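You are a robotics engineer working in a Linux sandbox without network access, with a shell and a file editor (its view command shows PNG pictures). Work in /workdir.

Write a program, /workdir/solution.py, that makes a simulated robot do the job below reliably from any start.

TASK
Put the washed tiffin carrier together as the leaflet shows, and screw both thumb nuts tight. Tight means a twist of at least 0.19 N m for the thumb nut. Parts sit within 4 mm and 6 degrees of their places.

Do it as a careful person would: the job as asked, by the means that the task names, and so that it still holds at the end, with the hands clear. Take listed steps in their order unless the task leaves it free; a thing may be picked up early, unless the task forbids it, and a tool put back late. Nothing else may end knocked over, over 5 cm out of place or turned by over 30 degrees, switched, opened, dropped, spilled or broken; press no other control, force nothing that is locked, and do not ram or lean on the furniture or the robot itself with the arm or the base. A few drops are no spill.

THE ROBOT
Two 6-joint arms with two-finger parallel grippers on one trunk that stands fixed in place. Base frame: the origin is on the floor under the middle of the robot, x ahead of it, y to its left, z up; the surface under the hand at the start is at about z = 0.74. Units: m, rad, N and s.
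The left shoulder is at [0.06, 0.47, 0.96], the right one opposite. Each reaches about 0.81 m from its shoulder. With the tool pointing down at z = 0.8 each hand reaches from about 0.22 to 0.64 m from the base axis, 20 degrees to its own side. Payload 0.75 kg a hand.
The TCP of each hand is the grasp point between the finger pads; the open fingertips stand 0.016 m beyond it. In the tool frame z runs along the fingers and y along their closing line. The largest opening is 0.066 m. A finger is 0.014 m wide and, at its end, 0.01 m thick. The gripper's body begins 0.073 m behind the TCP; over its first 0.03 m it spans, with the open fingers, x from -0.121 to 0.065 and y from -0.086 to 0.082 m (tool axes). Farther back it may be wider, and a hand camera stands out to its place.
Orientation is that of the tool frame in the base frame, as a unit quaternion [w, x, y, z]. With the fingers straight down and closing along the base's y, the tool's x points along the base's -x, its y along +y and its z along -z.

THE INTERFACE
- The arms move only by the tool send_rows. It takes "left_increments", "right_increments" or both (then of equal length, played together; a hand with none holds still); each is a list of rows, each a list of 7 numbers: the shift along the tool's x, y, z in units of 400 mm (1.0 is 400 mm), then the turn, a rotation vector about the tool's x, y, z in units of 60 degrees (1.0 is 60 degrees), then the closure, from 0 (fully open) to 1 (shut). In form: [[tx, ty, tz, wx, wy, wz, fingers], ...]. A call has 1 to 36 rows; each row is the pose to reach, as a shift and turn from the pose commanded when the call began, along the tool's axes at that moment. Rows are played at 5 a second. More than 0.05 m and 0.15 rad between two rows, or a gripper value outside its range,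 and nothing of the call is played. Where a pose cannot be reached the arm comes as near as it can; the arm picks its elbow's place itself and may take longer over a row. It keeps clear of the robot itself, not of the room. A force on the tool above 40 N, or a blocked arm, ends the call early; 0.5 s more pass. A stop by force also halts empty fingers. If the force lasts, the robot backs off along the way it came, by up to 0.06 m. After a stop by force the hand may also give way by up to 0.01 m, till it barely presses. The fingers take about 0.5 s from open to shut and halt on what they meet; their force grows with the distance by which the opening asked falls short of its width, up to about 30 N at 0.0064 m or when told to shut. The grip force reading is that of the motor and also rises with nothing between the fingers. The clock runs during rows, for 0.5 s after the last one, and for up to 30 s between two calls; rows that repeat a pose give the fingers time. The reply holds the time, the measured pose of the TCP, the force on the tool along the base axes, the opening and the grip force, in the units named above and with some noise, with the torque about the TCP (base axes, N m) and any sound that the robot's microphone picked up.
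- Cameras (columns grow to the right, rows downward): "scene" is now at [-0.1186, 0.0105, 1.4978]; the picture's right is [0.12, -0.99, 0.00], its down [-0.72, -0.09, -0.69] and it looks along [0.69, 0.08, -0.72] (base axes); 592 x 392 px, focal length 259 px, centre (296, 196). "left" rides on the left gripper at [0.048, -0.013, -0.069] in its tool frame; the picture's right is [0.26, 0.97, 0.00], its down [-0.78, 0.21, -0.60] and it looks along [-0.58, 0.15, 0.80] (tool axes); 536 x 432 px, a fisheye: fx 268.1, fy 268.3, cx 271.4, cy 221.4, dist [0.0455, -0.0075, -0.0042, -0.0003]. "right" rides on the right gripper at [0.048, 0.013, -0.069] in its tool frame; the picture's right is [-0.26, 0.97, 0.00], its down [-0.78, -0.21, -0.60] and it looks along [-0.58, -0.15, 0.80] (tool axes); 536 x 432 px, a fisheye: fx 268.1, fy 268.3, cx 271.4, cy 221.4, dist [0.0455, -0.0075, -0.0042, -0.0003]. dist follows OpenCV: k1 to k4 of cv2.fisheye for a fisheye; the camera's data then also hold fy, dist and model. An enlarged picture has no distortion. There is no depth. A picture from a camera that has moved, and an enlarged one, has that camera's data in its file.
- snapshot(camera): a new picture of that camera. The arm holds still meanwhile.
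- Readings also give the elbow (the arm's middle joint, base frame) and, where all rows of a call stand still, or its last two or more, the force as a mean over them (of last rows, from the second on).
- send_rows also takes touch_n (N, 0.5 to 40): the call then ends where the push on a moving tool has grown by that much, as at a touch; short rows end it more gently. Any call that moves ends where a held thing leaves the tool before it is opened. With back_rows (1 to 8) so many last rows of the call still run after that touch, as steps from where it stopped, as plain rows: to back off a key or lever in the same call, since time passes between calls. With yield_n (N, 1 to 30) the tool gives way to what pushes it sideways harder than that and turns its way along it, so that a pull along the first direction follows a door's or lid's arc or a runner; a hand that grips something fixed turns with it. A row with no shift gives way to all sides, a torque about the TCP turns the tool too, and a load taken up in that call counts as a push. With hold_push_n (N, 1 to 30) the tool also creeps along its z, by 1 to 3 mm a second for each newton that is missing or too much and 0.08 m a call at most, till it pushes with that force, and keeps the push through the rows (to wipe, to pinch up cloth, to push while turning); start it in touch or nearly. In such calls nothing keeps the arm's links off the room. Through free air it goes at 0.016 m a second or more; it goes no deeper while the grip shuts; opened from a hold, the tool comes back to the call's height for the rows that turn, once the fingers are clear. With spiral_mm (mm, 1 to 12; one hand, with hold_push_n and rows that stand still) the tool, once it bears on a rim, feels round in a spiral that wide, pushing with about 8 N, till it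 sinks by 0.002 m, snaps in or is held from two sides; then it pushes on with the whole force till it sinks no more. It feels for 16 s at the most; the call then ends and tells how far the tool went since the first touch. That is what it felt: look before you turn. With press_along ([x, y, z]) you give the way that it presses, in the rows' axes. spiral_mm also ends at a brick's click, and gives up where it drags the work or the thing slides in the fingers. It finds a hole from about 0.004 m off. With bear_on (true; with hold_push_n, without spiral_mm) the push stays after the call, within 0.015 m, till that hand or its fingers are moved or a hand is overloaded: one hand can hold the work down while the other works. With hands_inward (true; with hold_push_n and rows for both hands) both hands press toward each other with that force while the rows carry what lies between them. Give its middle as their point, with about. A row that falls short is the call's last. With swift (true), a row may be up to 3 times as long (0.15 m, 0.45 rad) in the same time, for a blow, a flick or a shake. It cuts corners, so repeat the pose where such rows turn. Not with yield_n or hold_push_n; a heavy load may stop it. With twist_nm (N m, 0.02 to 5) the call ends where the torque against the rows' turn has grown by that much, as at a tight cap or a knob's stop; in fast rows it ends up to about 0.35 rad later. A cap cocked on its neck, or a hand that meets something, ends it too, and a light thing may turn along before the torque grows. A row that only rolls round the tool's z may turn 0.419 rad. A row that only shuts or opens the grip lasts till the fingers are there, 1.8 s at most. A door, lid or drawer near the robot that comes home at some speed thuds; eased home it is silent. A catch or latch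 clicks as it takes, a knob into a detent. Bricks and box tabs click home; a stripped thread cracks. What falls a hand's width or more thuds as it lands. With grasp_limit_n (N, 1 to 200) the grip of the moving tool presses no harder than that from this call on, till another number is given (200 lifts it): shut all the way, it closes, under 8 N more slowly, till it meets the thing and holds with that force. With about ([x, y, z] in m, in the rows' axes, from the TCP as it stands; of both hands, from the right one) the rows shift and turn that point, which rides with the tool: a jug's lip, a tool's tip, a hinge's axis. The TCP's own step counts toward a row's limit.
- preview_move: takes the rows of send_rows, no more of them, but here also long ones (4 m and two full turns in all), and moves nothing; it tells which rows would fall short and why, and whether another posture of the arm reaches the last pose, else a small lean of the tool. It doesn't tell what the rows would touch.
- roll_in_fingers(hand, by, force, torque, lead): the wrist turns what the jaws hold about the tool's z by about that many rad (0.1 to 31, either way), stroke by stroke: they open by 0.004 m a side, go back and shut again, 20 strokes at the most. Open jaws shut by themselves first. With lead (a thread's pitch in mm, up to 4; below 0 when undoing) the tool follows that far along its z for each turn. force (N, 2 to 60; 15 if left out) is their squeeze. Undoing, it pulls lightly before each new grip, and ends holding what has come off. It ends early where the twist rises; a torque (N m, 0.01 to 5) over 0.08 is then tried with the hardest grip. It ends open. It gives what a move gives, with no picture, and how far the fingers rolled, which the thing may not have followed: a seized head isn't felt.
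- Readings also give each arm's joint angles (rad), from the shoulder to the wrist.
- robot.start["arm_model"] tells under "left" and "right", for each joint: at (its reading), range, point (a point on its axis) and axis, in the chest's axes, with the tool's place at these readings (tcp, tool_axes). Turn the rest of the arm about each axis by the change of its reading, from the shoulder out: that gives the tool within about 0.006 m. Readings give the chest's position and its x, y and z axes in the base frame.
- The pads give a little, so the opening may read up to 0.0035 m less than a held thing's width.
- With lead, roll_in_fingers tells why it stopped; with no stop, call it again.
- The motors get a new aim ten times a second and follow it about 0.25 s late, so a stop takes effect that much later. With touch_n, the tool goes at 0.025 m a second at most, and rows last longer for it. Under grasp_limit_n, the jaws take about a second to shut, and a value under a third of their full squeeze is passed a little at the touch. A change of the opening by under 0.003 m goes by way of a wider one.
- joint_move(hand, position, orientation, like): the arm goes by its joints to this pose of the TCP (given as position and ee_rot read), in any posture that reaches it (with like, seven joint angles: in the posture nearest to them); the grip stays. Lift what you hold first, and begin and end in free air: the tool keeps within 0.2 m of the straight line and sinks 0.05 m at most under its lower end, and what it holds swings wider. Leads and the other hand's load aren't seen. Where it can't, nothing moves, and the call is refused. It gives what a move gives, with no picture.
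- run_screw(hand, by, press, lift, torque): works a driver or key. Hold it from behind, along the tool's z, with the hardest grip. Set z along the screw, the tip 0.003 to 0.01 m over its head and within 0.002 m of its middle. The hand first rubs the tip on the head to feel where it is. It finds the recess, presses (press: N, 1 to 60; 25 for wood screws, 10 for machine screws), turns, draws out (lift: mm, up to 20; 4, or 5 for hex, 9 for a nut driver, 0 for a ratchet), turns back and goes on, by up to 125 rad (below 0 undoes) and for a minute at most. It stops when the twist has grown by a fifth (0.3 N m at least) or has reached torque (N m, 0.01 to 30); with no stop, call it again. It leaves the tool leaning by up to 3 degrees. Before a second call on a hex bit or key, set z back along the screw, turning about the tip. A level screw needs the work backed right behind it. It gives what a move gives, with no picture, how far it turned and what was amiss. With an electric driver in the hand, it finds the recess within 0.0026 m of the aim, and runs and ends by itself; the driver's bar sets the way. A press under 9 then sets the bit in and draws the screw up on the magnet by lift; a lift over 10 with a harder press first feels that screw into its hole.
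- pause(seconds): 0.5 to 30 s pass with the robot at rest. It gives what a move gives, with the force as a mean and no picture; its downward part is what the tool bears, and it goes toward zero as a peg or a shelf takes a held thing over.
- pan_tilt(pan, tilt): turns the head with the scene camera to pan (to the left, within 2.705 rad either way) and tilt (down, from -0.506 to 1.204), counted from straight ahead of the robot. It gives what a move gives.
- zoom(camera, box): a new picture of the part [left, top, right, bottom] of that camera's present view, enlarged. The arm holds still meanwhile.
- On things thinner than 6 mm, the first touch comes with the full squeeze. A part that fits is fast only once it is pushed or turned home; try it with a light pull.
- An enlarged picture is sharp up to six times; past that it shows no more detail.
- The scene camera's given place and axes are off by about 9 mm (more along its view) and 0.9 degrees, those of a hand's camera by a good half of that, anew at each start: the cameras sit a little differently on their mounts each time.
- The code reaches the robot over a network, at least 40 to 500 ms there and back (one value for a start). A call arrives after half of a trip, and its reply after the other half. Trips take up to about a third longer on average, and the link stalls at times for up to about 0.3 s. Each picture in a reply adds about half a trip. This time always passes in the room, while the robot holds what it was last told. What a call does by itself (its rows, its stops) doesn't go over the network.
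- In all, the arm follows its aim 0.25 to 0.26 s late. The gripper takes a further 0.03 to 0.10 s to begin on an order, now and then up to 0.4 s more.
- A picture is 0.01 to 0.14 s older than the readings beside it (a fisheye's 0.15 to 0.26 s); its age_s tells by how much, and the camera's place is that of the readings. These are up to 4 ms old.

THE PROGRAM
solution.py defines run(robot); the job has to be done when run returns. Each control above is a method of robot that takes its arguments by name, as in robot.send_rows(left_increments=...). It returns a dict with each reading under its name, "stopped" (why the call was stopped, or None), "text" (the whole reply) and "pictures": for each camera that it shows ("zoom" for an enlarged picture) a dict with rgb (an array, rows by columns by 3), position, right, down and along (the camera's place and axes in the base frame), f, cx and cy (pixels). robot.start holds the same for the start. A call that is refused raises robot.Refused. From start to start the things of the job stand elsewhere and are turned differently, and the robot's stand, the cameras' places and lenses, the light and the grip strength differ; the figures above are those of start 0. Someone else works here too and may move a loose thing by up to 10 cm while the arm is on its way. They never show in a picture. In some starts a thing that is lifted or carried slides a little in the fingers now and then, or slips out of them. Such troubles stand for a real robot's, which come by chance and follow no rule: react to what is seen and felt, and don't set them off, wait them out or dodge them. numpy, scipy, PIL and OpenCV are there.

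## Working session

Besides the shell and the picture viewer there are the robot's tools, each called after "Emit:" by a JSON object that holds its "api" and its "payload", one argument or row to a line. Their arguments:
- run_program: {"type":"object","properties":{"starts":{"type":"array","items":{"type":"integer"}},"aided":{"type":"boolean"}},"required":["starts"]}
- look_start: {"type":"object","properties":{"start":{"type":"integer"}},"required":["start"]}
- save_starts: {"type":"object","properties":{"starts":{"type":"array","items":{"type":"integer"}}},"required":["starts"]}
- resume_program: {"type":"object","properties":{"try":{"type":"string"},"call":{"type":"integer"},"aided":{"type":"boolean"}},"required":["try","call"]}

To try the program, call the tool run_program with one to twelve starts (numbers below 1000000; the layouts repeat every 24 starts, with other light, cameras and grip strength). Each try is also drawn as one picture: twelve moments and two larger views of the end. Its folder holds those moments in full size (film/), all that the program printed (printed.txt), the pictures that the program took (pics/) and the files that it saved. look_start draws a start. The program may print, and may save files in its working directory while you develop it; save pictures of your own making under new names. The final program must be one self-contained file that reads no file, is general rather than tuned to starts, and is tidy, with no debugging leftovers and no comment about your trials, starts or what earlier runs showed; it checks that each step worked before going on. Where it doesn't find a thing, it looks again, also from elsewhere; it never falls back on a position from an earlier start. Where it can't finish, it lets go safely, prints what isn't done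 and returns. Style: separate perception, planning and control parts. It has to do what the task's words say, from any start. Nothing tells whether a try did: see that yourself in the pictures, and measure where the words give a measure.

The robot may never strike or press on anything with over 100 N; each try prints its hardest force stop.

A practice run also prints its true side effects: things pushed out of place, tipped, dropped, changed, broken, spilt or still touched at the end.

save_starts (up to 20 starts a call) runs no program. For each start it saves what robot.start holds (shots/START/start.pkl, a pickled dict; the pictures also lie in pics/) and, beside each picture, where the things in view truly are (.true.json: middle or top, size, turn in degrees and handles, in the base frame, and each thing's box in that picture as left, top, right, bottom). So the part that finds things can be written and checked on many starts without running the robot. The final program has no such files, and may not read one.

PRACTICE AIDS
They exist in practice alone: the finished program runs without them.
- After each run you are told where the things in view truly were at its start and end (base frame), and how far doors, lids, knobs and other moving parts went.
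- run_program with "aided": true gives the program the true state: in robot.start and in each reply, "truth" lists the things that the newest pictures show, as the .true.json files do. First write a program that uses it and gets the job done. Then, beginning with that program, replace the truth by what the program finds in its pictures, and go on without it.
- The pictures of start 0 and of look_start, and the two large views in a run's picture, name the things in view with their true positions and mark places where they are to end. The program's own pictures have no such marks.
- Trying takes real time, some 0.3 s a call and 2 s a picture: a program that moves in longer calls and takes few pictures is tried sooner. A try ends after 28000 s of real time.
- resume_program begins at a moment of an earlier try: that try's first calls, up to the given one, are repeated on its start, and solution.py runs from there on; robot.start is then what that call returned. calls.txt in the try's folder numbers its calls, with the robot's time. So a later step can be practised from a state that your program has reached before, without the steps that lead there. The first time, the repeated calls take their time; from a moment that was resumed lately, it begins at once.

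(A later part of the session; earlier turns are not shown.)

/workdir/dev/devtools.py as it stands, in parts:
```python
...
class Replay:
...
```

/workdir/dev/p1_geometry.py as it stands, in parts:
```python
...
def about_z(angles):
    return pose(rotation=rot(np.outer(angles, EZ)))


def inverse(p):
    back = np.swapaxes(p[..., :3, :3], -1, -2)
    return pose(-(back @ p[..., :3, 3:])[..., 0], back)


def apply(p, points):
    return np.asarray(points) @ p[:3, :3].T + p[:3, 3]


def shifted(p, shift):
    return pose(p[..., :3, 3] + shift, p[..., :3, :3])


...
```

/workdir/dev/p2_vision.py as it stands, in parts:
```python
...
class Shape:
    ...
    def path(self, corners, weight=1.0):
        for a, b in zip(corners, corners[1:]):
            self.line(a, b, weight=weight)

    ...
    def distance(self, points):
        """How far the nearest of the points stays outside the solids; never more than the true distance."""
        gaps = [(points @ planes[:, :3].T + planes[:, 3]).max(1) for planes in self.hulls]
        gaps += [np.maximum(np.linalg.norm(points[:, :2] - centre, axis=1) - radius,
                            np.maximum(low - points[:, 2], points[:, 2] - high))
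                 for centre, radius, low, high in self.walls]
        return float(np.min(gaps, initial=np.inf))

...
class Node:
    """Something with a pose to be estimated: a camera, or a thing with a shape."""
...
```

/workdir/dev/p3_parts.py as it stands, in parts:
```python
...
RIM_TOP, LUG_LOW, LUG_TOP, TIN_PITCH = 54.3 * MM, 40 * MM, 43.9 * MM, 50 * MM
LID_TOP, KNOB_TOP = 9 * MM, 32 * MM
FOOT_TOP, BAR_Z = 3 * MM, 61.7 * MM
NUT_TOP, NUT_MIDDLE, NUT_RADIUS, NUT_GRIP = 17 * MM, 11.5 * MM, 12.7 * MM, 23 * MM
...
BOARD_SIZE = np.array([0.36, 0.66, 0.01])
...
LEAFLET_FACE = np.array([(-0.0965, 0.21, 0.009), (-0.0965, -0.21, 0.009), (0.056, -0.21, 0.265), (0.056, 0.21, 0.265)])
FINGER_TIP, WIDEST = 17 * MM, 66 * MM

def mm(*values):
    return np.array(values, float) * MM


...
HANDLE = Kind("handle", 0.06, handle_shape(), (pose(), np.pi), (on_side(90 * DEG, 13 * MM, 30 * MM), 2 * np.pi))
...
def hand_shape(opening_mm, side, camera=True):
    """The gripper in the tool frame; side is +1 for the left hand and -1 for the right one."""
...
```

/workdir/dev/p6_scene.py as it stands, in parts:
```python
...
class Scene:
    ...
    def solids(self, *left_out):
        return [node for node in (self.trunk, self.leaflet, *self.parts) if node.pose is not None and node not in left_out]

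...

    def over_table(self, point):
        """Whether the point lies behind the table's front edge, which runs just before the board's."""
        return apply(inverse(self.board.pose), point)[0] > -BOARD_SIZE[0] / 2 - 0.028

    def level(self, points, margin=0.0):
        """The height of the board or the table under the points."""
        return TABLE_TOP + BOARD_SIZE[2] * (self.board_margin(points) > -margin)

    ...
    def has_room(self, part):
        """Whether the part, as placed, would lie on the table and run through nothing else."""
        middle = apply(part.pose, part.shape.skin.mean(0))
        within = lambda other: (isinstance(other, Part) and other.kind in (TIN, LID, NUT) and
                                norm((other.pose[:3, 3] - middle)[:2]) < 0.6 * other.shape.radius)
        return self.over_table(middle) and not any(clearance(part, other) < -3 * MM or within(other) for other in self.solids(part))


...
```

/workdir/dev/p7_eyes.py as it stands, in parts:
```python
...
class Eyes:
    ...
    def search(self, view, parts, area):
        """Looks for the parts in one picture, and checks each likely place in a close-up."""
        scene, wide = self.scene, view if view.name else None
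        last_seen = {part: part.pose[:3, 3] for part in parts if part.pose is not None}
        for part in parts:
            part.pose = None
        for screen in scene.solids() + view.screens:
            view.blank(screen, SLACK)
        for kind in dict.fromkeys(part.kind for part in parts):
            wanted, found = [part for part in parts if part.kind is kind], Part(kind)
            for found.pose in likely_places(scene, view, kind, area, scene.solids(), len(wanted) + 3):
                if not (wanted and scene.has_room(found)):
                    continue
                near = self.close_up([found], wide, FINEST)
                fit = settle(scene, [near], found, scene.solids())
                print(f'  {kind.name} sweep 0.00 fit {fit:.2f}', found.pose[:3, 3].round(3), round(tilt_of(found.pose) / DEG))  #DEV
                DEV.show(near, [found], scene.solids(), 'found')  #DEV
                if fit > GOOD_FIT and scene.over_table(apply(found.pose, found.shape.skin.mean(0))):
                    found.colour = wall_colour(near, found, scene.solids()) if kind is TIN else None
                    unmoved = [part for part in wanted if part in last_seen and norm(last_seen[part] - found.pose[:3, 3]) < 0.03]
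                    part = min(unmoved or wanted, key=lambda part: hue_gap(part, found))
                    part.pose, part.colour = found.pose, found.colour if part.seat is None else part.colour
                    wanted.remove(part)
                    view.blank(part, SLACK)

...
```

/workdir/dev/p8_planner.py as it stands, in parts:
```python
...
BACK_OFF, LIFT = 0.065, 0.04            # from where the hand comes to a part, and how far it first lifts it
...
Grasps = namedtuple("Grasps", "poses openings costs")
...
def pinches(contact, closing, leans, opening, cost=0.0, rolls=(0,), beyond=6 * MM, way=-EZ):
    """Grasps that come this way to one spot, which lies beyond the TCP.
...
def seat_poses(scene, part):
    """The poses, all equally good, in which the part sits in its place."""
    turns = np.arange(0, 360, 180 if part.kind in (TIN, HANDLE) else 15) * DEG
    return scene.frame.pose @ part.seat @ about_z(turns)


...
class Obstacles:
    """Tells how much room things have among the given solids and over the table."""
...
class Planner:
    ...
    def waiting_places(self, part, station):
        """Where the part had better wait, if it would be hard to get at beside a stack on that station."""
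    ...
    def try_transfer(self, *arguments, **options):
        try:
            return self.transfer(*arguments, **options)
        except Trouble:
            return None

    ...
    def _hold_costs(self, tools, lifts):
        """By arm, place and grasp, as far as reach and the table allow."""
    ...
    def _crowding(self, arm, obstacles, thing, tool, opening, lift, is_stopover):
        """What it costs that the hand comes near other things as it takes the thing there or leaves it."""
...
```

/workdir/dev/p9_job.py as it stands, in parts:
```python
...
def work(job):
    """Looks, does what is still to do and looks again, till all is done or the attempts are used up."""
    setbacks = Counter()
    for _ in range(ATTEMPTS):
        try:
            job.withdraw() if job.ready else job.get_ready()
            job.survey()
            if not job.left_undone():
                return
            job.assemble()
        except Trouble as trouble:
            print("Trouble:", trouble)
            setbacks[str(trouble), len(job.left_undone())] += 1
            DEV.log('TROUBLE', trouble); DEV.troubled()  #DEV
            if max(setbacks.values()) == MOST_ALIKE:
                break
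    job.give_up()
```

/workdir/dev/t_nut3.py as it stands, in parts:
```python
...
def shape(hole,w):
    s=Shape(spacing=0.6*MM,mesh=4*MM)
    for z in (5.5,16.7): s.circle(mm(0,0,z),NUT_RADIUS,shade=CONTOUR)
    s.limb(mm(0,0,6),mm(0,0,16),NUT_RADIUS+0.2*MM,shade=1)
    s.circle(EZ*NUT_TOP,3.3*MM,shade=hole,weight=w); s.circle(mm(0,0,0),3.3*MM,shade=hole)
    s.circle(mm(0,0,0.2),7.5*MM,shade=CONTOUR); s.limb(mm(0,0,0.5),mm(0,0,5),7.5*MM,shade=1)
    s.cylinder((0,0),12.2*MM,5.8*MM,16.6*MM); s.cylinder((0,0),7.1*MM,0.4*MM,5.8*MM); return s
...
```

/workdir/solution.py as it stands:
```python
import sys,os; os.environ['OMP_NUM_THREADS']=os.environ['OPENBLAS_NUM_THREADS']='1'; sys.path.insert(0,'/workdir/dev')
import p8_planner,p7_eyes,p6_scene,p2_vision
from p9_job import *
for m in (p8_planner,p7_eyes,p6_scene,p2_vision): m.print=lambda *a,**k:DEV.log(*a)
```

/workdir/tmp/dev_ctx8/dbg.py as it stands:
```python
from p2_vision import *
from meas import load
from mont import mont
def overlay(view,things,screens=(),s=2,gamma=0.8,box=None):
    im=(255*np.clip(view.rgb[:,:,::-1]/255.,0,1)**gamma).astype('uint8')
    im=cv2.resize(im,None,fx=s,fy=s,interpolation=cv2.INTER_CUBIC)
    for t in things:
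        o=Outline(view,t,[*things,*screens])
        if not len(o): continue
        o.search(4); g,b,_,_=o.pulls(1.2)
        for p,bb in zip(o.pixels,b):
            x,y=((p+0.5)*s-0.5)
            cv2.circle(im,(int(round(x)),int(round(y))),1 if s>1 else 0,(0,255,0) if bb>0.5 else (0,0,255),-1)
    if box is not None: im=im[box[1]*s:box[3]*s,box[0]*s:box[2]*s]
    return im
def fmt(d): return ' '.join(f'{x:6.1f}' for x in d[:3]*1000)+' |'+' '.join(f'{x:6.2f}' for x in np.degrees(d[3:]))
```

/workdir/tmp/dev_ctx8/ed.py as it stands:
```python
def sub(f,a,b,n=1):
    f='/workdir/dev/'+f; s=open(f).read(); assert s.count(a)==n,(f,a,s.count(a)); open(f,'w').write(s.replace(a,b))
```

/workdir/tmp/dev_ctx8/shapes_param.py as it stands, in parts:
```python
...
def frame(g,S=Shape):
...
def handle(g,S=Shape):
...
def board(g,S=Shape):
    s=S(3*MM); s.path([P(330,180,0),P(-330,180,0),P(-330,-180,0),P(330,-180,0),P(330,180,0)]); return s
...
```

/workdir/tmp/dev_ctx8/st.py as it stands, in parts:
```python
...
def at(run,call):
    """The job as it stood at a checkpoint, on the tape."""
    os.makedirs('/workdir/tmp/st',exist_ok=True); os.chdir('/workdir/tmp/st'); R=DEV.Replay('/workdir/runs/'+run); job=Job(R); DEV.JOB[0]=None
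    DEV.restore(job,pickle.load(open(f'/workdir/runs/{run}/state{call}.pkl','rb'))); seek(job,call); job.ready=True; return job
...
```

```bash
cd /workdir/dev; cp p8_planner.py ../tmp/p8_041.py; cp p7_eyes.py ../tmp/p7_041.py; cp p6_scene.py ../tmp/p6_041.py; cp p9_job.py ../tmp/p9_041.py; nproc; cat > t_h2.py <<'E'
from st import *
import p8_planner as P8
mode=sys.argv[1]; run,call=sys.argv[2],int(sys.argv[3])
old=P8.grasps_for
def handle_set(mode):
    leans=(0, 12, -12, 24, -24, 36, -36)
    sets = [pinches(EZ * BAR_Z, EY, leans[:7], 38 * MM, rolls=(0, 15, -15, 30, -30, 45, -45))]
    sets += [pinches(mm(x * end, 4 * side, z), closing, range(-45, 46, 15), 20 * MM, 0.4, beyond=8 * MM, way=-side * EY)
                 for x, z, closing in ((35.3, 25, EX), (35.3, 38, EX), (60, 1.5, EZ)) for end in (1, -1) for side in (1, -1)]
    if 'a' in mode:
        sets += [pinches(mm(x * end, 4 * side, z), closing, range(-45, 46, 15), 20 * MM, 0.8, beyond=8 * MM, way=-side * EY)
                 for x, z, closing in ((77, 1.5, EZ),) for end in (1, -1) for side in (1, -1)]
    if 'b' in mode:
        sets += [pinches(mm(x * end, 6 * side, z), closing, (-56,56), 20 * MM, 0.8, beyond=8 * MM, way=-side * EY)
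                 for x, z, closing in ((35.3, 25, EX), (35.3, 38, EX), (60, 1.5, EZ),(77, 1.5, EZ)) for end in (1, -1) for side in (1, -1)]
    if 'c' in mode:
        sets += [pinches(EZ * BAR_Z, rot(EX*side*t*DEG)@EZ, leans+(46,-46), 34 * MM, 0.6, beyond=10 * MM, way=rot(EX*side*t*DEG)@(-side * EY)) for side in (1,-1) for t in (0,20,-20,35,-35)]
    usable = [(place, opening, cost) for place, opening, cost in sum(sets, [])
              if hand_shape(round(opening / MM), 0).distance(apply(inverse(place), HANDLE.shape.skin)) > 1.5 * MM]
    return Grasps(*map(np.array, zip(*usable)))
G=handle_set(mode); P8.grasps_for=lambda kind: G if kind is HANDLE else old(kind)
job=at(run,call); S=job.scene; P=job.planner; part=S.handle
def graspable(place):
    c=P._hold_costs((place@G.poses)[None],np.array([LIFT]))[:,0]+G.costs/2; ob=Obstacles(S,S.solids(part))
    if not np.isfinite(c).any(): return 'R'
    for k in np.argsort(c,None)[:min(40,np.isfinite(c).sum())]:
        a,k=divmod(k,len(G.poses))
        if np.isfinite(P._crowding(job.arms[a],ob,Node(place,part.shape),place@G.poses[k],G.openings[k],LIFT,False)): return '.'
    return 'C'
out=''
if '189' in run: out+=graspable(part.pose)+' '
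rng=np.random.default_rng(0); n=0
while n<50:
    spot=np.array([rng.uniform(0.45,0.63),rng.uniform(-0.15,0.15),0]); spot[2]=S.level(spot)
    part.pose=shifted(about_z(np.array([rng.uniform(0,6.28)]))[0]@HANDLE.rests[1][0],spot)
    if not S.has_room(part): continue
    n+=1; out+=graspable(part.pose)
print(mode,run,len(G.poses),out,out.count('.'))
E
for m in x a ab abc c; do (timeout 100 python t_h2.py $m 041_start189 237 2>&1 | tail -1) & done; wait
```

```text
2
x 041_start189 230 R .......C..C..C.....C.....R.........C.............. 44
c 041_start189 352 R .........................R......................C. 48
ab 041_start189 298 . .......C..C..C.....C.....R.........C............C. 44
abc 041_start189 420 . .........................R......................C. 49
a 041_start189 278 . .......C..C..C.....C.....R.........C............C. 44
```

```bash
cd /workdir; for k in handle tin lid frame nut; do echo $k; cat runs/03[89]_*/log.txt runs/04*/log.txt | grep "  $k sweep" | awk '{for(i=1;i<=NF;i++) if($i=="fit") print $(i+1)}' | sort | uniq -c | awk '$2>0.45{printf "%s:%s ",$2,$1}'; echo; done; grep "handle sweep" runs/03[89]_*/log.txt runs/04*/log.txt | awk '{for(i=1;i<=NF;i++) if($i=="fit" && $(i+1)>0.5 && $(i+1)<0.76) print}' | cut -c1-140; grep -n "def weakest_support" -A14 dev/p2_vision.py
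```

```text
handle
0.50:2 0.59:4 0.65:1 0.66:1 0.67:1 0.69:1 0.70:1 0.71:1 0.72:3 0.73:2 0.74:2 0.77:4 0.78:6 0.79:3 0.80:7 0.81:2 0.82:12 0.83:19 0.84:8 
tin
0.46:1 0.47:1 0.48:3 0.49:1 0.50:1 0.53:1 0.59:1 0.61:1 0.68:1 0.72:1 0.73:1 0.74:1 0.75:1 0.77:2 0.78:8 0.79:25 0.80:57 0.81:95 0.82:118 0.83:15 
lid
0.85:28 0.86:91 
frame
0.46:1 0.47:2 0.48:2 0.50:1 0.51:1 0.52:1 0.65:1 0.80:1 0.81:5 0.82:29 0.83:33 0.84:28 0.85:4 
nut
0.46:3 0.47:11 0.48:7 0.49:11 0.50:10 0.51:5 0.52:6 0.53:7 0.54:7 0.55:4 0.56:4 0.57:1 0.58:1 0.60:2 0.61:1 0.62:3 0.64:1 0.65:1 0.66:1 0.67:7 0.68:5 0.69:1 0.70:1 0.71:5 0.72:1 0.74:1 0.75:2 0.77:8 0.78:3 0.79:2 0.80:12 0.81:8 0.82:11 0.83:49 0.84:56 0.85:22 
runs/038_start100/log.txt: 549.4 #222   handle sweep 0.00 fit 0.74 [ 0.61  -0.092  0.75 ] 0
runs/038_start103/log.txt:  13.6 #23   handle sweep 0.00 fit 0.67 [ 0.519 -0.048  0.749] 0
runs/038_start103/log.txt: 189.2 #89   handle sweep 0.00 fit 0.71 [ 0.519 -0.048  0.75 ] 1
runs/038_start106/log.txt:  13.6 #23   handle sweep 0.00 fit 0.69 [ 0.55  -0.125  0.75 ] 1
runs/038_start43/log.txt:  14.1 #23   handle sweep 0.00 fit 0.73 [0.613 0.007 0.75 ] 0
runs/038_start43/log.txt: 110.4 #54   handle sweep 0.00 fit 0.73 [0.613 0.007 0.75 ] 0
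runs/039_start131/log.txt:  15.3 #23   handle sweep 0.00 fit 0.72 [ 0.491 -0.184  0.75 ] 1
runs/040_start154/log.txt:  15.1 #23   handle sweep 0.00 fit 0.65 [ 0.562 -0.105  0.749] 1
runs/040_start155/log.txt:  15.2 #24   handle sweep 0.00 fit 0.72 [ 0.481 -0.171  0.749] 0
runs/040_start167/log.txt: 585.0 #269   handle sweep 0.00 fit 0.72 [ 0.533 -0.249  0.749] 1
runs/041_start173/log.txt: 464.7 #218   handle sweep 0.00 fit 0.59 [0.27  0.071 0.731] 100
runs/041_start173/log.txt: 464.7 #226   handle sweep 0.00 fit 0.59 [0.271 0.082 0.728] 99
runs/041_start173/log.txt: 464.7 #235   handle sweep 0.00 fit 0.59 [0.271 0.072 0.728] 99
runs/041_start173/log.txt: 464.7 #243   handle sweep 0.00 fit 0.59 [0.272 0.081 0.728] 99
runs/041_start175/log.txt:  13.9 #23   handle sweep 0.00 fit 0.70 [ 0.517 -0.075  0.75 ] 1
runs/041_start178/log.txt:  14.2 #23   handle sweep 0.00 fit 0.66 [ 0.556 -0.105  0.75 ] 1
runs/041_start187/log.txt:  13.8 #23   handle sweep 0.00 fit 0.74 [ 0.598 -0.008  0.75 ] 1
373:    def weakest_support(self, blur=1.2):
374-        """The same for the edges of the direction that is least borne out."""
375-        if not len(self):
376-            return 0.0
377-        self.search(3 * blur)
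378-        shares = self.weight * (heading(np.arange(0, 180, 15) * DEG)[:2].T @ self.normals.T) ** 4
379-        return float((shares @ self.pulls(blur)[1] / (shares.sum(1) + 0.5)).min())
380-
381-
382-def spread(shift, turn):
383-    """The stiffness of a belief that a pose is right within these deviations (per axis or for all)."""
384-    return np.diag(1 / np.r_[np.broadcast_to(shift, 3), np.broadcast_to(turn, 3)] ** 2)
385-
386-
387-def adjust(views, things, beliefs, screens=(), reaches=(8, 4, 2), before=None):
```

```bash
cd /workdir; grep -h "TROUBLE" runs/03[89]_*/log.txt runs/04*/log.txt | sed 's/.*TROUBLE //; s/row [0-9]*/row N/' | cut -c1-110 | sort | uniq -c | sort -rn; grep -l "held thing left" runs/03[89]_*/log.txt runs/04*/log.txt | wc -l; for f in $(grep -l "held thing left" runs/03[89]_*/log.txt runs/04*/log.txt); do echo $f $(awk '/=====/{s=$0} /gripped/{g=$4} /held thing left/{print "|", s, g, $0}' $f | sed 's/TROUBLE the//; s/arm was stopped: stopped in//; s/(.*//'); done
```

```text
     17 a nut was not found
      9 the nut is not where it was
      8 no hand can bring the handle to its place
      7 the fingers missed the nut
      6 no hand can get near the nut
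      4 the tin is not where it was
      4 the right arm was stopped: stopped in row N (right hand): the held thing left the tool; the commanded pose is 
      3 the nut or the frame is not where it should be
      3 the frame did not stay where it was put
      2 the nut did not stay where it was put
      2 the left arm was stopped: stopped in row N (left hand): the held thing left the tool; the commanded pose is no
      1 there is no clear way for the right arm
      1 the tin does not sit right
      1 the tin did not stay where it was put
      1 the tin did not go on to the rods
      1 the right arm was stopped: stopped in row N (right hand): the force on the tool passed its limit at 45 N (the 
      1 the right arm was stopped: stopped in row N (right hand): the force on the tool passed its limit at 44 N (the 
      1 the right arm was stopped: stopped in row N (right hand): the force on the tool passed its limit at 40 N (the 
      1 the right arm cannot reach that far
      1 the nut did not come with the hand
      1 the left arm was stopped: stopped in row N (left hand): the force on the tool passed its limit at 44 N (the re
      1 the handle did not go on to the rods
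      1 the fingers missed the lid
      1 send_rows was refused: row N steps farther than a row can; nothing moved
      1 a tin was not found
6
runs/038_start46/log.txt | 298.8 #119 ===== tin 0.0044 349.4 #135 right row 11
runs/038_start98/log.txt | 546.9 #220 ===== lid 0.0226 578.4 #230 right row 10
runs/040_start167/log.txt | 75.9 #41 ===== aside nut 0.0247 166.0 #71 left row 34
runs/041_start170/log.txt | 348.4 #151 ===== tin 0.0035 378.2 #161 left row 8
runs/041_start173/log.txt | 427.4 #199 ===== handle 0.0147 457.5 #209 right row 10
runs/041_start189/log.txt | 178.3 #76 ===== aside handle 0.0149 199.1 #82 right row 8
```

```bash
cd /workdir/dev; python - <<'E'
from ed import sub
sub('p8_planner.py','''        sets += [pinches(mm(x * end, 4 * side, z), closing, range(-45, 46, 15), 20 * MM, 0.4, beyond=8 * MM, way=-side * EY)
                 for x, z, closing in ((35.3, 25, EX), (35.3, 38, EX), (60, 1.5, EZ)) for end in (1, -1) for side in (1, -1)]
''','''        sets += [pinches(mm(x * end, 4 * side, z), closing, range(-45, 46, 15), 20 * MM, cost, beyond=8 * MM, way=-side * EY)
                 for x, z, closing, cost in ((35.3, 25, EX, 0.4), (35.3, 38, EX, 0.4), (60, 1.5, EZ, 0.4), (77, 1.5, EZ, 1.2))
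                 for end in (1, -1) for side in (1, -1)]
        sets += [pinches(EZ * BAR_Z, EZ, leans[:9], 34 * MM, 0.8, (0, 20, -20, 35, -35), 9 * MM, side * EY) for side in (1, -1)]
''')
sub('p6_scene.py','''    def over_table(self, point):
        """Whether the point lies behind the table's front edge, which runs just before the board's."""
        return apply(inverse(self.board.pose), point)[0] > -BOARD_SIZE[0] / 2 - 0.028
''','''    def over_table(self, part):
        """Whether the part lies above the table's top and behind its front edge, which runs just before the board's."""
        skin = apply(inverse(self.board.pose) @ part.pose, part.shape.skin)
        return skin[:, 0].mean() > -BOARD_SIZE[0] / 2 - 0.028 and skin[:, 2].min() > -BOARD_SIZE[2] - 0.012
''')
sub('p6_scene.py','return self.over_table(middle) and','return self.over_table(part) and')
sub('p7_eyes.py','scene.over_table(apply(found.pose, found.shape.skin.mean(0)))','scene.over_table(found)')
E
grep -n over_table p*.py; cat > t_h3.py <<'E'
from st import *
job=at('041_start189',237); S=job.scene; P=job.planner
t=time.process_time(); tr=P.try_transfer(S.handle,seat_poses(S,S.handle),seats=True); print(tr and (tr.arm.name,tr.seats,tr.cost,tr.goal.round(2)),time.process_time()-t)
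job=at('041_start189',94); S=job.scene; P=job.planner
t=time.process_time(); w=P.waiting_places(S.handle,S.frame.pose); print(len(w),time.process_time()-t)
job=at('041_start173',220); S=job.scene; P=job.planner; print('false one',S.over_table(S.handle),[S.over_table(n) for n in S.nuts])
for yaw in (71,251):
    p=about_z(np.array([yaw*DEG]))[0]@HANDLE.rests[1][0]; mid=apply(p,EZ*0.036); p=shifted(p,np.array([0.495,-0.028,0.75])-mid*(1,1,0)); S.handle.pose=p
    t=time.process_time(); tr=P.try_transfer(S.handle,seat_poses(S,S.handle),seats=True); print(yaw,S.has_room(S.handle),tr and (tr.arm.name,tr.seats,tr.cost),time.process_time()-t)
E
time timeout 280 python t_h3.py 2>&1 | cut -c1-200 | tail -40
```

```text
p6_scene.py:53:    def over_table(self, part):
p6_scene.py:137:        return self.over_table(part) and not any(clearance(part, other) < -3 * MM or within(other) for other in self.solids(part))
p7_eyes.py:100:                if fit > GOOD_FIT and scene.over_table(found):
   plan handle [(0, 230, 0, 29), (0, 151, 29, 2)] [6.2, 1.76, 1.05, 0.94] 94
   plan handle [(0, 230, 0, 29), (0, 151, 29, 75), (0, 30, 75, 1)] [6.2, 1.76, 1.05, 1.05, 0.4, 0.16] 258
('left', False, np.float64(9.947517271571158), array([[ 0.5 , -0.  ,  0.87,  0.3 ],
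       [ 0.87,  0.  , -0.5 ,  0.26],
       [ 0.  ,  1.  ,  0.  ,  0.76],
       [ 0.  ,  0.  ,  0.  ,  1.  ]])) 4.129648153000001
   plan handle [(1, 7, 0, 1)] [1.05, 0.27] 9
   plan handle [(1, 58, 0, 2)] [0.55, 1.0] 12
   plan handle [(1, 57, 0, 2)] [0.6, 0.15] 4
   plan handle [(1, 61, 0, 2)] [0.54, 0.2] 3
   plan handle [(1, 33, 0, 2)] [0.87, 0.13] 5
   plan handle [(1, 9, 0, 2)] [0.55, 0.66] 5
   plan handle [(0, 56, 0, 1)] [0.2, 0.15] 4
   plan handle [(0, 19, 0, 2)] [0.1, 0.15] 3
   plan handle [(0, 19, 0, 2)] [0.11, 0.15] 3
   plan handle [(0, 43, 0, 2)] [0.14, 0.15] 3
   plan handle [(0, 19, 0, 2)] [0.14, 0.15] 3
   plan handle [(0, 19, 0, 2)] [0.25, 0.15] 3
   plan handle [(1, 16, 0, 1)] [0.1, 0.13] 4
   plan handle [(1, 16, 0, 1)] [0.13, 0.13] 4
   plan handle [(1, 32, 0, 2)] [0.18, 0.12] 3
   plan handle [(1, 57, 0, 2)] [0.14, 0.15] 3
   plan handle [(1, 32, 0, 2)] [0.14, 0.12] 3
   plan handle [(1, 32, 0, 2)] [0.1, 0.12] 3
   plan handle [(1, 56, 0, 2)] [0.36, 0.15] 3
   plan handle [(1, 56, 0, 2)] [0.26, 0.15] 3
   plan handle [(1, 57, 0, 2)] [0.29, 0.15] 3
   plan handle [(1, 33, 0, 2)] [0.28, 0.13] 3
   plan handle [(1, 33, 0, 2)] [0.37, 0.13] 3
   plan handle [(1, 8, 0, 2)] [0.35, 0.27] 3
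0 2.007522891
false one False [np.True_, np.True_]
   plan handle [(1, 366, 0, 52), (1, 174, 52, 2)] [1.16, 1.14, 1.02, 0.82] 430
71 True ('right', False, np.float64(4.139553597119483)) 5.389144045
   plan handle [(1, 191, 0, 45), (1, 152, 45, 2)] [0.6, 0.85, 1.02, 0.83] 437
251 True ('right', False, np.float64(3.296508777565797)) 5.151437165999999
real	0m17.226s
user	0m16.433s
sys	0m0.765s
```

```bash
cd /workdir; cat dev/build.py; cat dev/header.txt; python dev/build.py; wc -l solution.py; grep -n "DEV\|print(" solution.py; cat > tmp/undef.py <<'E'
import symtable,builtins,ast,sys,re
src=open('/workdir/solution.py').read(); ns={}; exec(compile(src,'solution.py','exec'),ns)
def walk(t):
    for s in t.get_symbols():
        if s.is_global() and s.is_referenced() and s.get_name() not in ns and not hasattr(builtins,s.get_name()): print('undefined',s.get_name(),'in',t.get_name())
        if t.get_type()=='function' and s.is_local() and s.is_assigned() and not s.is_referenced() and not s.is_parameter() and s.get_name()!='_' and not any(c.lookup(s.get_name()).is_free() for c in allkids(t) if s.get_name() in c.get_identifiers()): print('unused local',s.get_name(),'in',t.get_name())
    for c in t.get_children(): walk(c)
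def allkids(t):
    for c in t.get_children():
        yield c; yield from allkids(c)
walk(symtable.symtable(src,'s','exec'))
tree=ast.parse(src)
names=[n.name for n in ast.walk(tree) if isinstance(n,(ast.FunctionDef,ast.ClassDef))]+[t.id for n in tree.body if isinstance(n,ast.Assign) for x in n.targets for t in ast.walk(x) if isinstance(t,ast.Name)]+[ (a.asname or a.name) for n in tree.body if isinstance(n,(ast.Import,ast.ImportFrom)) for a in n.names]
for n in set(names):
    if len(re.findall(r'\b'+re.escape(n)+r'\b',src))<2 and not n.startswith('__'): print('unused',n)
stored={n.attr for n in ast.walk(tree) if isinstance(n,ast.Attribute) and isinstance(n.ctx,ast.Store)}|set(names)|{t.id for c in ast.walk(tree) if isinstance(c,ast.ClassDef) for n in c.body if isinstance(n,ast.Assign) for x in n.targets for t in ast.walk(x) if isinstance(t,ast.Name)}
print(sorted({n.attr for n in ast.walk(tree) if isinstance(n,ast.Attribute) and isinstance(n.ctx,ast.Load) and not (isinstance(n.value,ast.Name) and n.value.id in('np','cv2'))}-stored))
print(max(map(len,src.splitlines())))
E
python tmp/undef.py; cat dev/replay.py
```

```text
"""Joins dev/p1..p9 into one tidy file."""
import glob,re,sys,ast
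imports=[]; body=[]
for f in sorted(glob.glob('/workdir/dev/p[1-9]_*.py')):
    L=[l.rstrip() for l in open(f) if '#DEV' not in l]
    imports+=[l for l in L if re.match(r'(import|from) ',l)]
    body.append('\n'.join(l for l in L if not re.match(r'(import|from) ',l)).strip())
froms={}; plain=set()
for l in imports:
    m=re.match(r'from (\S+) import (.*)',l)
    if m: froms.setdefault(m[1],set()).update(x.strip() for x in m[2].split(','))
    else: plain.add(l)
line=lambda k:f"from {k} import {', '.join(sorted(froms[k]))}"
head=[line(k) for k in sorted(froms) if not k.startswith('scipy')]+['']+sorted(plain)+[line(k) for k in sorted(froms) if k.startswith('scipy')]
text=open('/workdir/dev/header.txt').read()+'\n'.join(head)+'\n\n'+'\n\n\n'.join(body)+'\n'
text=re.sub(r'\n{4,}','\n\n\n',text)
ast.parse(text); assert 'DEV' not in text.replace('DEVIATIONS','')
out=sys.argv[1] if len(sys.argv)>1 else '/workdir/solution.py'
open(out,'w').write(text); print(out,len(text.splitlines()),'lines, longest',max(map(len,text.splitlines())))
"""Puts a tiffin carrier together as its leaflet shows, and screws both thumb nuts tight.

Perception fits edge models of the parts to the pictures of all three cameras. Planning picks
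the grasps, the frame's place and the arms' ways. Control moves the soft arms, corrects them by
sight, checks each step, and takes the job up again from a new look when a step has failed.
"""

/workdir/solution.py 2582 lines, longest 138
2582 solution.py
894:    DEVIATIONS = np.r_[[1.2 * DEG] * 3, [2.5 * DEG] * 3,           # offsets of the joints
904:        self.weights = np.zeros(len(self.DEVIATIONS))
913:        return np.concatenate([jacobian, give, rigid, own], -1) * self.DEVIATIONS
2246:            print("Not done:", item)
2578:            print("Trouble:", trouble)
unused local steps in skin
unused local covariance in adjust
unused local k in hand_shape
unused local elbow in solids
unused local axes in solids
unused local marks in resampled
unused local pixel in nut_attitudes
unused local facing in wall_colour
unused local vivid in stacking_order
unused local bottom in overview
unused local last_seen in search
unused local tool in _route
unused local inward in _route
unused local keep_off in stopovers
unused local arm in _hold_costs
unused local stack in check_scene
unused FINGER_TIP
unused KNOB_TOP
['Refused', 'T', 'add', 'all', 'any', 'append', 'argmax', 'argmin', 'as_matrix', 'as_quat', 'as_rotvec', 'astype', 'cholesky', 'clear', 'clip', 'copy', 'costs', 'default_rng', 'equations', 'extend', 'from_matrix', 'from_quat', 'from_rotvec', 'fromkeys', 'get', 'goal', 'grasp', 'imag', 'index', 'insert', 'inv', 'items', 'max', 'mean', 'min', 'normal', 'openings', 'permutation', 'points', 'pop', 'poses', 'real', 'remove', 'reshape', 'seats', 'simplices', 'solve', 'stop', 'sum', 'svd', 'tolist', 'transpose', 'update', 'values']
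138
"""replay.py RUN [solution]: runs a solution against a recorded tape in /workdir/tmp/replay"""
import sys,os,shutil,runpy,time
os.environ['OMP_NUM_THREADS']=os.environ['OPENBLAS_NUM_THREADS']='1'; sys.path.insert(0,'/workdir/dev')
import devtools as D
folder='/workdir/runs/'+sys.argv[1]; d='/workdir/tmp/replay'; shutil.rmtree(d,ignore_errors=True); os.makedirs(d); os.chdir(d)
t=time.time()
try: runpy.run_path(sys.argv[2] if len(sys.argv)>2 else folder+'/solution.py')['run'](D.Replay(folder))
except D.End as e: print('END',e)
print('took %.0f s'%(time.time()-t))
```

```bash
cd /workdir; cat dev/devtools.py | head -120
```

```text
import os,cv2,numpy as np,time,pickle
from dbg import overlay,fmt
N=[0]; LINK=[None]; SHOW=[True]
def log(*a):
    L=LINK[0]; t=L.readings.get('time_s',0) if L else 0
    with open('log.txt','a') as f: print('%6.1f #%d'%(t,getattr(L,'calls',0)),*a,file=f)
def show(view,things,screens,tag):
    if not SHOW[0]: return
    N[0]+=1; os.makedirs('ov',exist_ok=True)
    cv2.imwrite(f'ov/{N[0]:03d}_{tag}.jpg',overlay(view,things,screens,s=2 if view.size[0]<700 else 1),[1,88]); log('   picture',N[0])
def truth(name,zmin=0,near=None):
    L=LINK[0]
    for t in L.readings.get('truth',[]) or []:
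        if name in t['name'] and t['centre'][2]>zmin and (near is None or np.linalg.norm(near[:3,3]-t['centre'])<(0.12 if name=='frame' else 0.055)): log('   truth',t['name'],t['centre'],t.get('yaw'),t.get('tilt'),t.get('foot_top_z'))
TROUBLES=[0,7]
def troubled():
    TROUBLES[0]+=1
    if TROUBLES[0]>=TROUBLES[1]: raise End('too many troubles')
def state(job):
    S=job.scene
    return dict(parts=[{k:v for k,v in vars(p).items() if k not in('kind','shape')} for p in S.parts],order=[S.parts.index(t) for t in S.tins],board=S.board.pose,trunk=S.trunk.pose,leaflet=S.leaflet.pose,whole=job.eyes.whole,nuts=[S.parts.index(t) for t in S.nuts],
        arms=[{k:(S.parts.index(v) if k=='held' and v else v) for k,v in vars(a).items() if k!='link'} for a in job.arms],calls=job.link.calls,readings={k:v for k,v in job.link.readings.items() if k in('arm_model','chest position','pictures')})
JOB=[None]
def dump(tag,**info):
    """Appends the state before a perception step to states.pkl."""
    job=JOB[0]
    if job is None or not SHOW[0]: return
    st=state(job); st['whole']=job.eyes.whole.camera.pose; st['readings']=None; S=job.scene
    ix=lambda v:[ix(x) for x in v] if isinstance(v,(list,tuple)) else S.parts.index(v) if any(v is p for p in S.parts) else job.arms.index(v) if any(v is a for a in job.arms) else v
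    with open('states.pkl','ab') as f: pickle.dump((tag,job.link.calls,{k:ix(v) for k,v in info.items()},st),f)
def states(folder):
    with open(folder+'/states.pkl','rb') as f:
        while True:
            try: yield pickle.load(f)
            except EOFError: return
def checkpoint(job):
    job.eyes.whole._maps={}
def restore(job,st):
    S=job.scene; S.trunk.pose=st.get('trunk',S.trunk.pose); S.board.pose=st['board']; S.leaflet.pose=st['leaflet']; job.eyes.whole=st['whole']; job.eyes.whole.name='scene'; job.link.calls=st['calls']
    for p,d in zip(S.parts,st['parts']): vars(p).update(d)
    S.tins=[S.parts[i] for i in st['order']]; S.nuts=[S.parts[i] for i in st['nuts']]
    for a,d in zip(job.arms,st['arms']):
        vars(a).update(d)
        if d['held'] is not None: a.held=S.parts[d['held']]
class Recorder:
    """Wraps the robot and writes every reply to tape.pkl."""
    def __init__(s,robot):
        s.robot=robot; s.Refused=robot.Refused; s.start=robot.start; s.f=open('tape.pkl','wb'); s.put('start',{},robot.start)
    def put(s,name,args,r):
        r=dict(r); r['pictures']={k:dict(p,rgb=cv2.imencode('.png',np.asarray(p['rgb']))[1]) for k,p in (r.get('pictures') or {}).items()}
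        pickle.dump((name,args,r),s.f); s.f.flush()
    def __getattr__(s,name):
        def call(**a):
            r=getattr(s.robot,name)(**a); s.put(name,a,r); return r
        return call
def tape(folder):
    out=[]
    with open(folder+'/tape.pkl','rb') as f:
        while True:
            try: out.append(pickle.load(f))
            except EOFError: return out
def unpack(r): return dict(r,pictures={k:dict(p,rgb=cv2.imdecode(p['rgb'],1)) for k,p in r['pictures'].items()})
class End(BaseException): pass
class Replay:
    class Refused(Exception): pass
    def __init__(s,folder,first=0,last=10**9):
        s.T=tape(folder); s.start=dict(unpack(s.T[0][2])); s.i=first; s.last=min(last,len(s.T)-1)
        for n,a,r in s.T[1:first+1]: s.start.update({k:v for k,v in r.items() if k!='pictures'})
    def __getattr__(s,name):
        def call(**a):
            s.i+=1
            if s.i>s.last: raise End('end of tape')
            n,_,r=s.T[s.i]
            if n!=name: raise End(f'tape has {n} at {s.i}, asked {name}')
            return unpack(r)
        return call
def resume(Job,robot,folder,call,first=None):
    st=pickle.load(open(f'/workdir/runs/{folder}/state{call}.pkl','rb')); R=Recorder(robot)
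    now=dict(robot.start); R.start=dict(now,**{k:v for k,v in Replay('/workdir/runs/'+(first or folder)).start.items()})
    job=Job(R); job.link.readings.update(now); restore(job,st); return job
PROBE=[False]
def probe(G):
    """Undoes each nut in small steps and logs the twist."""
    job=JOB[0]
    if not PROBE[0] or job.left_undone() or not job.link.robot.start.get('truth'): return
    log('===== probe')
    for nut,other in (job.scene.nuts,job.scene.nuts[::-1]):
        arm,steadier=job.planner.arm_for(nut),job.planner.arm_for(other)
        job.travel(arm,G['backed_off'](job.planner.nut_tool(nut),G['OVER_NUT'])); job.reach_nut(steadier,other,G['STEADY_LEAN']); steadier.grip(0,grasp_limit_n=8); job.reach_nut(arm,nut)
        S=G['Strokes'](arm); L=G['LOOSE']
        tw=lambda steps:S.play(steps) or arm.twist
        f=np.mean([tw([(s,0,L) for s in ss]) for ss in ((0.5,1,0.5,0.5),(0,0),(-0.5,-0.5))])
        for k in range(2):
            S.play([(s,0,L) for s in (-0.35,0.35,1,1)]+[(1,0,0)]*2); out=[]
            for s in (0.7,0.4,0,-0.5,-1):
                t=tw([(s,0,0)]*2)-f
                y=[u['yaw'] for u in job.link.readings['truth'] if 'nut' in u['name'] and np.linalg.norm(arm.pose[:3,3]-u['centre'])<0.05]
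                out.append('%.2f@%s'%(t,y and int(y[0])))
            log('undo',arm.name,k,'f %.2f'%f,' '.join(out)); S.play([(-1,0,L)]*2)
        S.play([(s,0,L) for s in (-0.5,0,0)]); job.release(arm); job.release(steadier)
def stroke(arm,number,before,place,tag):
    r=arm.link.readings; y=[u['yaw'] for u in r.get('truth') or [] if 'nut' in u['name'] and np.linalg.norm(arm.pose[:3,3]-u['centre'])<0.05]
    other='left' if arm.name=='right' else 'right'
    log('stroke',arm.name,number,tag,(r['stopped'] or '')[11:16],'rolled %.0f'%np.degrees(arm.joints[5]-before),'twist %.2f'%arm.twist,'aside %.1f'%(np.linalg.norm(arm.reading[:2,3]-place)*1000),'w %.1f other %.1f'%(arm.opening*1000,r[other+'_gripper_width']*1000),'yaw',y)
```

```bash
cd /workdir; head -c 1200 runs/041_start189/calls.txt; echo; sed -n 80,84p runs/041_start189/calls.txt | cut -c1-400; ls runs/041_start189/pics | wc -l; ls runs/041_start189/pics | tail -4; cd dev; python - <<'E'
from ed import sub
sub('p3_parts.py','LID_TOP, KNOB_TOP = 9 * MM, 32 * MM\nFOOT_TOP, BAR_Z = 3 * MM, 61.7 * MM','LID_TOP, FOOT_TOP, BAR_Z = 9 * MM, 3 * MM, 61.7 * MM')
sub('p3_parts.py','FINGER_TIP, WIDEST = 17 * MM, 66 * MM','WIDEST = 66 * MM')
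sub('p9_job.py','''        except Trouble as trouble:
            print("Trouble:", trouble)
''','''        except Exception as trouble:        # a fit that breaks down is met like any step that fails
            print(f"{type(trouble).__name__}: {trouble}")
''')
E
grep -n "KNOB_TOP\|FINGER_TIP" p*.py; cd ..; python dev/build.py; df -h /workdir | tail -1; free -m | head -2
```

```text
1 0.9 s joint_move
2 1.1 s snapshot
3 7.4 s send_rows
4 8.3 s joint_move
5 8.6 s snapshot
6 14.2 s send_rows
7 15.5 s pan_tilt
8 15.7 s snapshot
9 16.1 s zoom
10 16.5 s zoom
11 18.1 s zoom
12 18.8 s zoom
13 19.4 s zoom
14 20.2 s zoom
15 21.0 s zoom
16 22.4 s zoom
17 22.7 s zoom
18 24.1 s zoom
19 24.8 s zoom
20 25.5 s zoom
21 26.6 s zoom
22 27.3 s zoom
23 33.2 s zoom
24 35.7 s zoom
25 37.2 s zoom
26 42.2 s send_rows
27 42.4 s snapshot
28 47.0 s send_rows
29 47.2 s snapshot
30 53.6 s send_rows
31 57.7 s send_rows
32 57.9 s snapshot
33 62.3 s send_rows
34 62.5 s snapshot
35 69.1 s send_rows
36 76.3 s send_rows
37 76.6 s snapshot
38 77.5 s snapshot
39 77.9 s zoom
40 86.2 s send_rows
41 86.5 s zoom
42 101.3 s send_rows
43 108.0 s send_rows
44 108.3 s snapshot
45 109.4 s snapshot
46 109.8 s zoom
47 114.4 s send_rows
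48 115.7 s send_rows
49 118.3 s send_rows
50 118.5 s snapshot
51 118.9 s zoom
52 127.8 s send_rows
53 128.1 s snapshot
54 128.4 s zoom
55 132.9 s send_rows
56 134.3 s send_rows
57 137.2 s send_rows
58 137.4 s snapshot
59 137.8 s zoom
60 146.4 s send_rows
61 147.7 s send_rows
62 153.6 s send_rows
63 153.8 s snapshot
64 157.8 s send_rows
65 159.2 s send_rows
66 161.8 s send_row
80 195.4 s send_rows
81 196.8 s send_rows
82 199.1 s send_rows
83 200.1 s joint_move
84 207.0 s send_rows
328
294_zoom.json
294_zoom.png
295_zoom.json
295_zoom.png
/workdir/solution.py 2581 lines, longest 138
/dev/vda        252G   35G   47G  43% /
               total        used        free      shared  buff/cache   available
Mem:            3987         453        3057          13         771        3533
```

```bash
cd /workdir; cat > tmp/rp.py <<'E'
import sys,os,runpy,time
os.environ['OMP_NUM_THREADS']=os.environ['OPENBLAS_NUM_THREADS']='1'; sys.path.insert(0,'/workdir/dev')
import devtools as D
R=D.Replay('/workdir/runs/'+sys.argv[1],last=int(sys.argv[2])); t=time.time()
try: runpy.run_path('/workdir/solution.py')['run'](R)
except D.End as e: print(sys.argv[1],'END',e,R.i,'%.0f s'%(time.time()-t))
E
cd tmp; (timeout 150 python rp.py 041_start190 150; ) & (timeout 75 python rp.py 041_start175 45; timeout 75 python rp.py 041_start170 45) & wait
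```

```text
041_start175 END end of tape 46 15 s
041_start170 END end of tape 46 16 s
041_start190 END end of tape 151 70 s
```

```bash
cd /workdir; cp solution.py tmp/built_042.py
```

```text
(no output)
```

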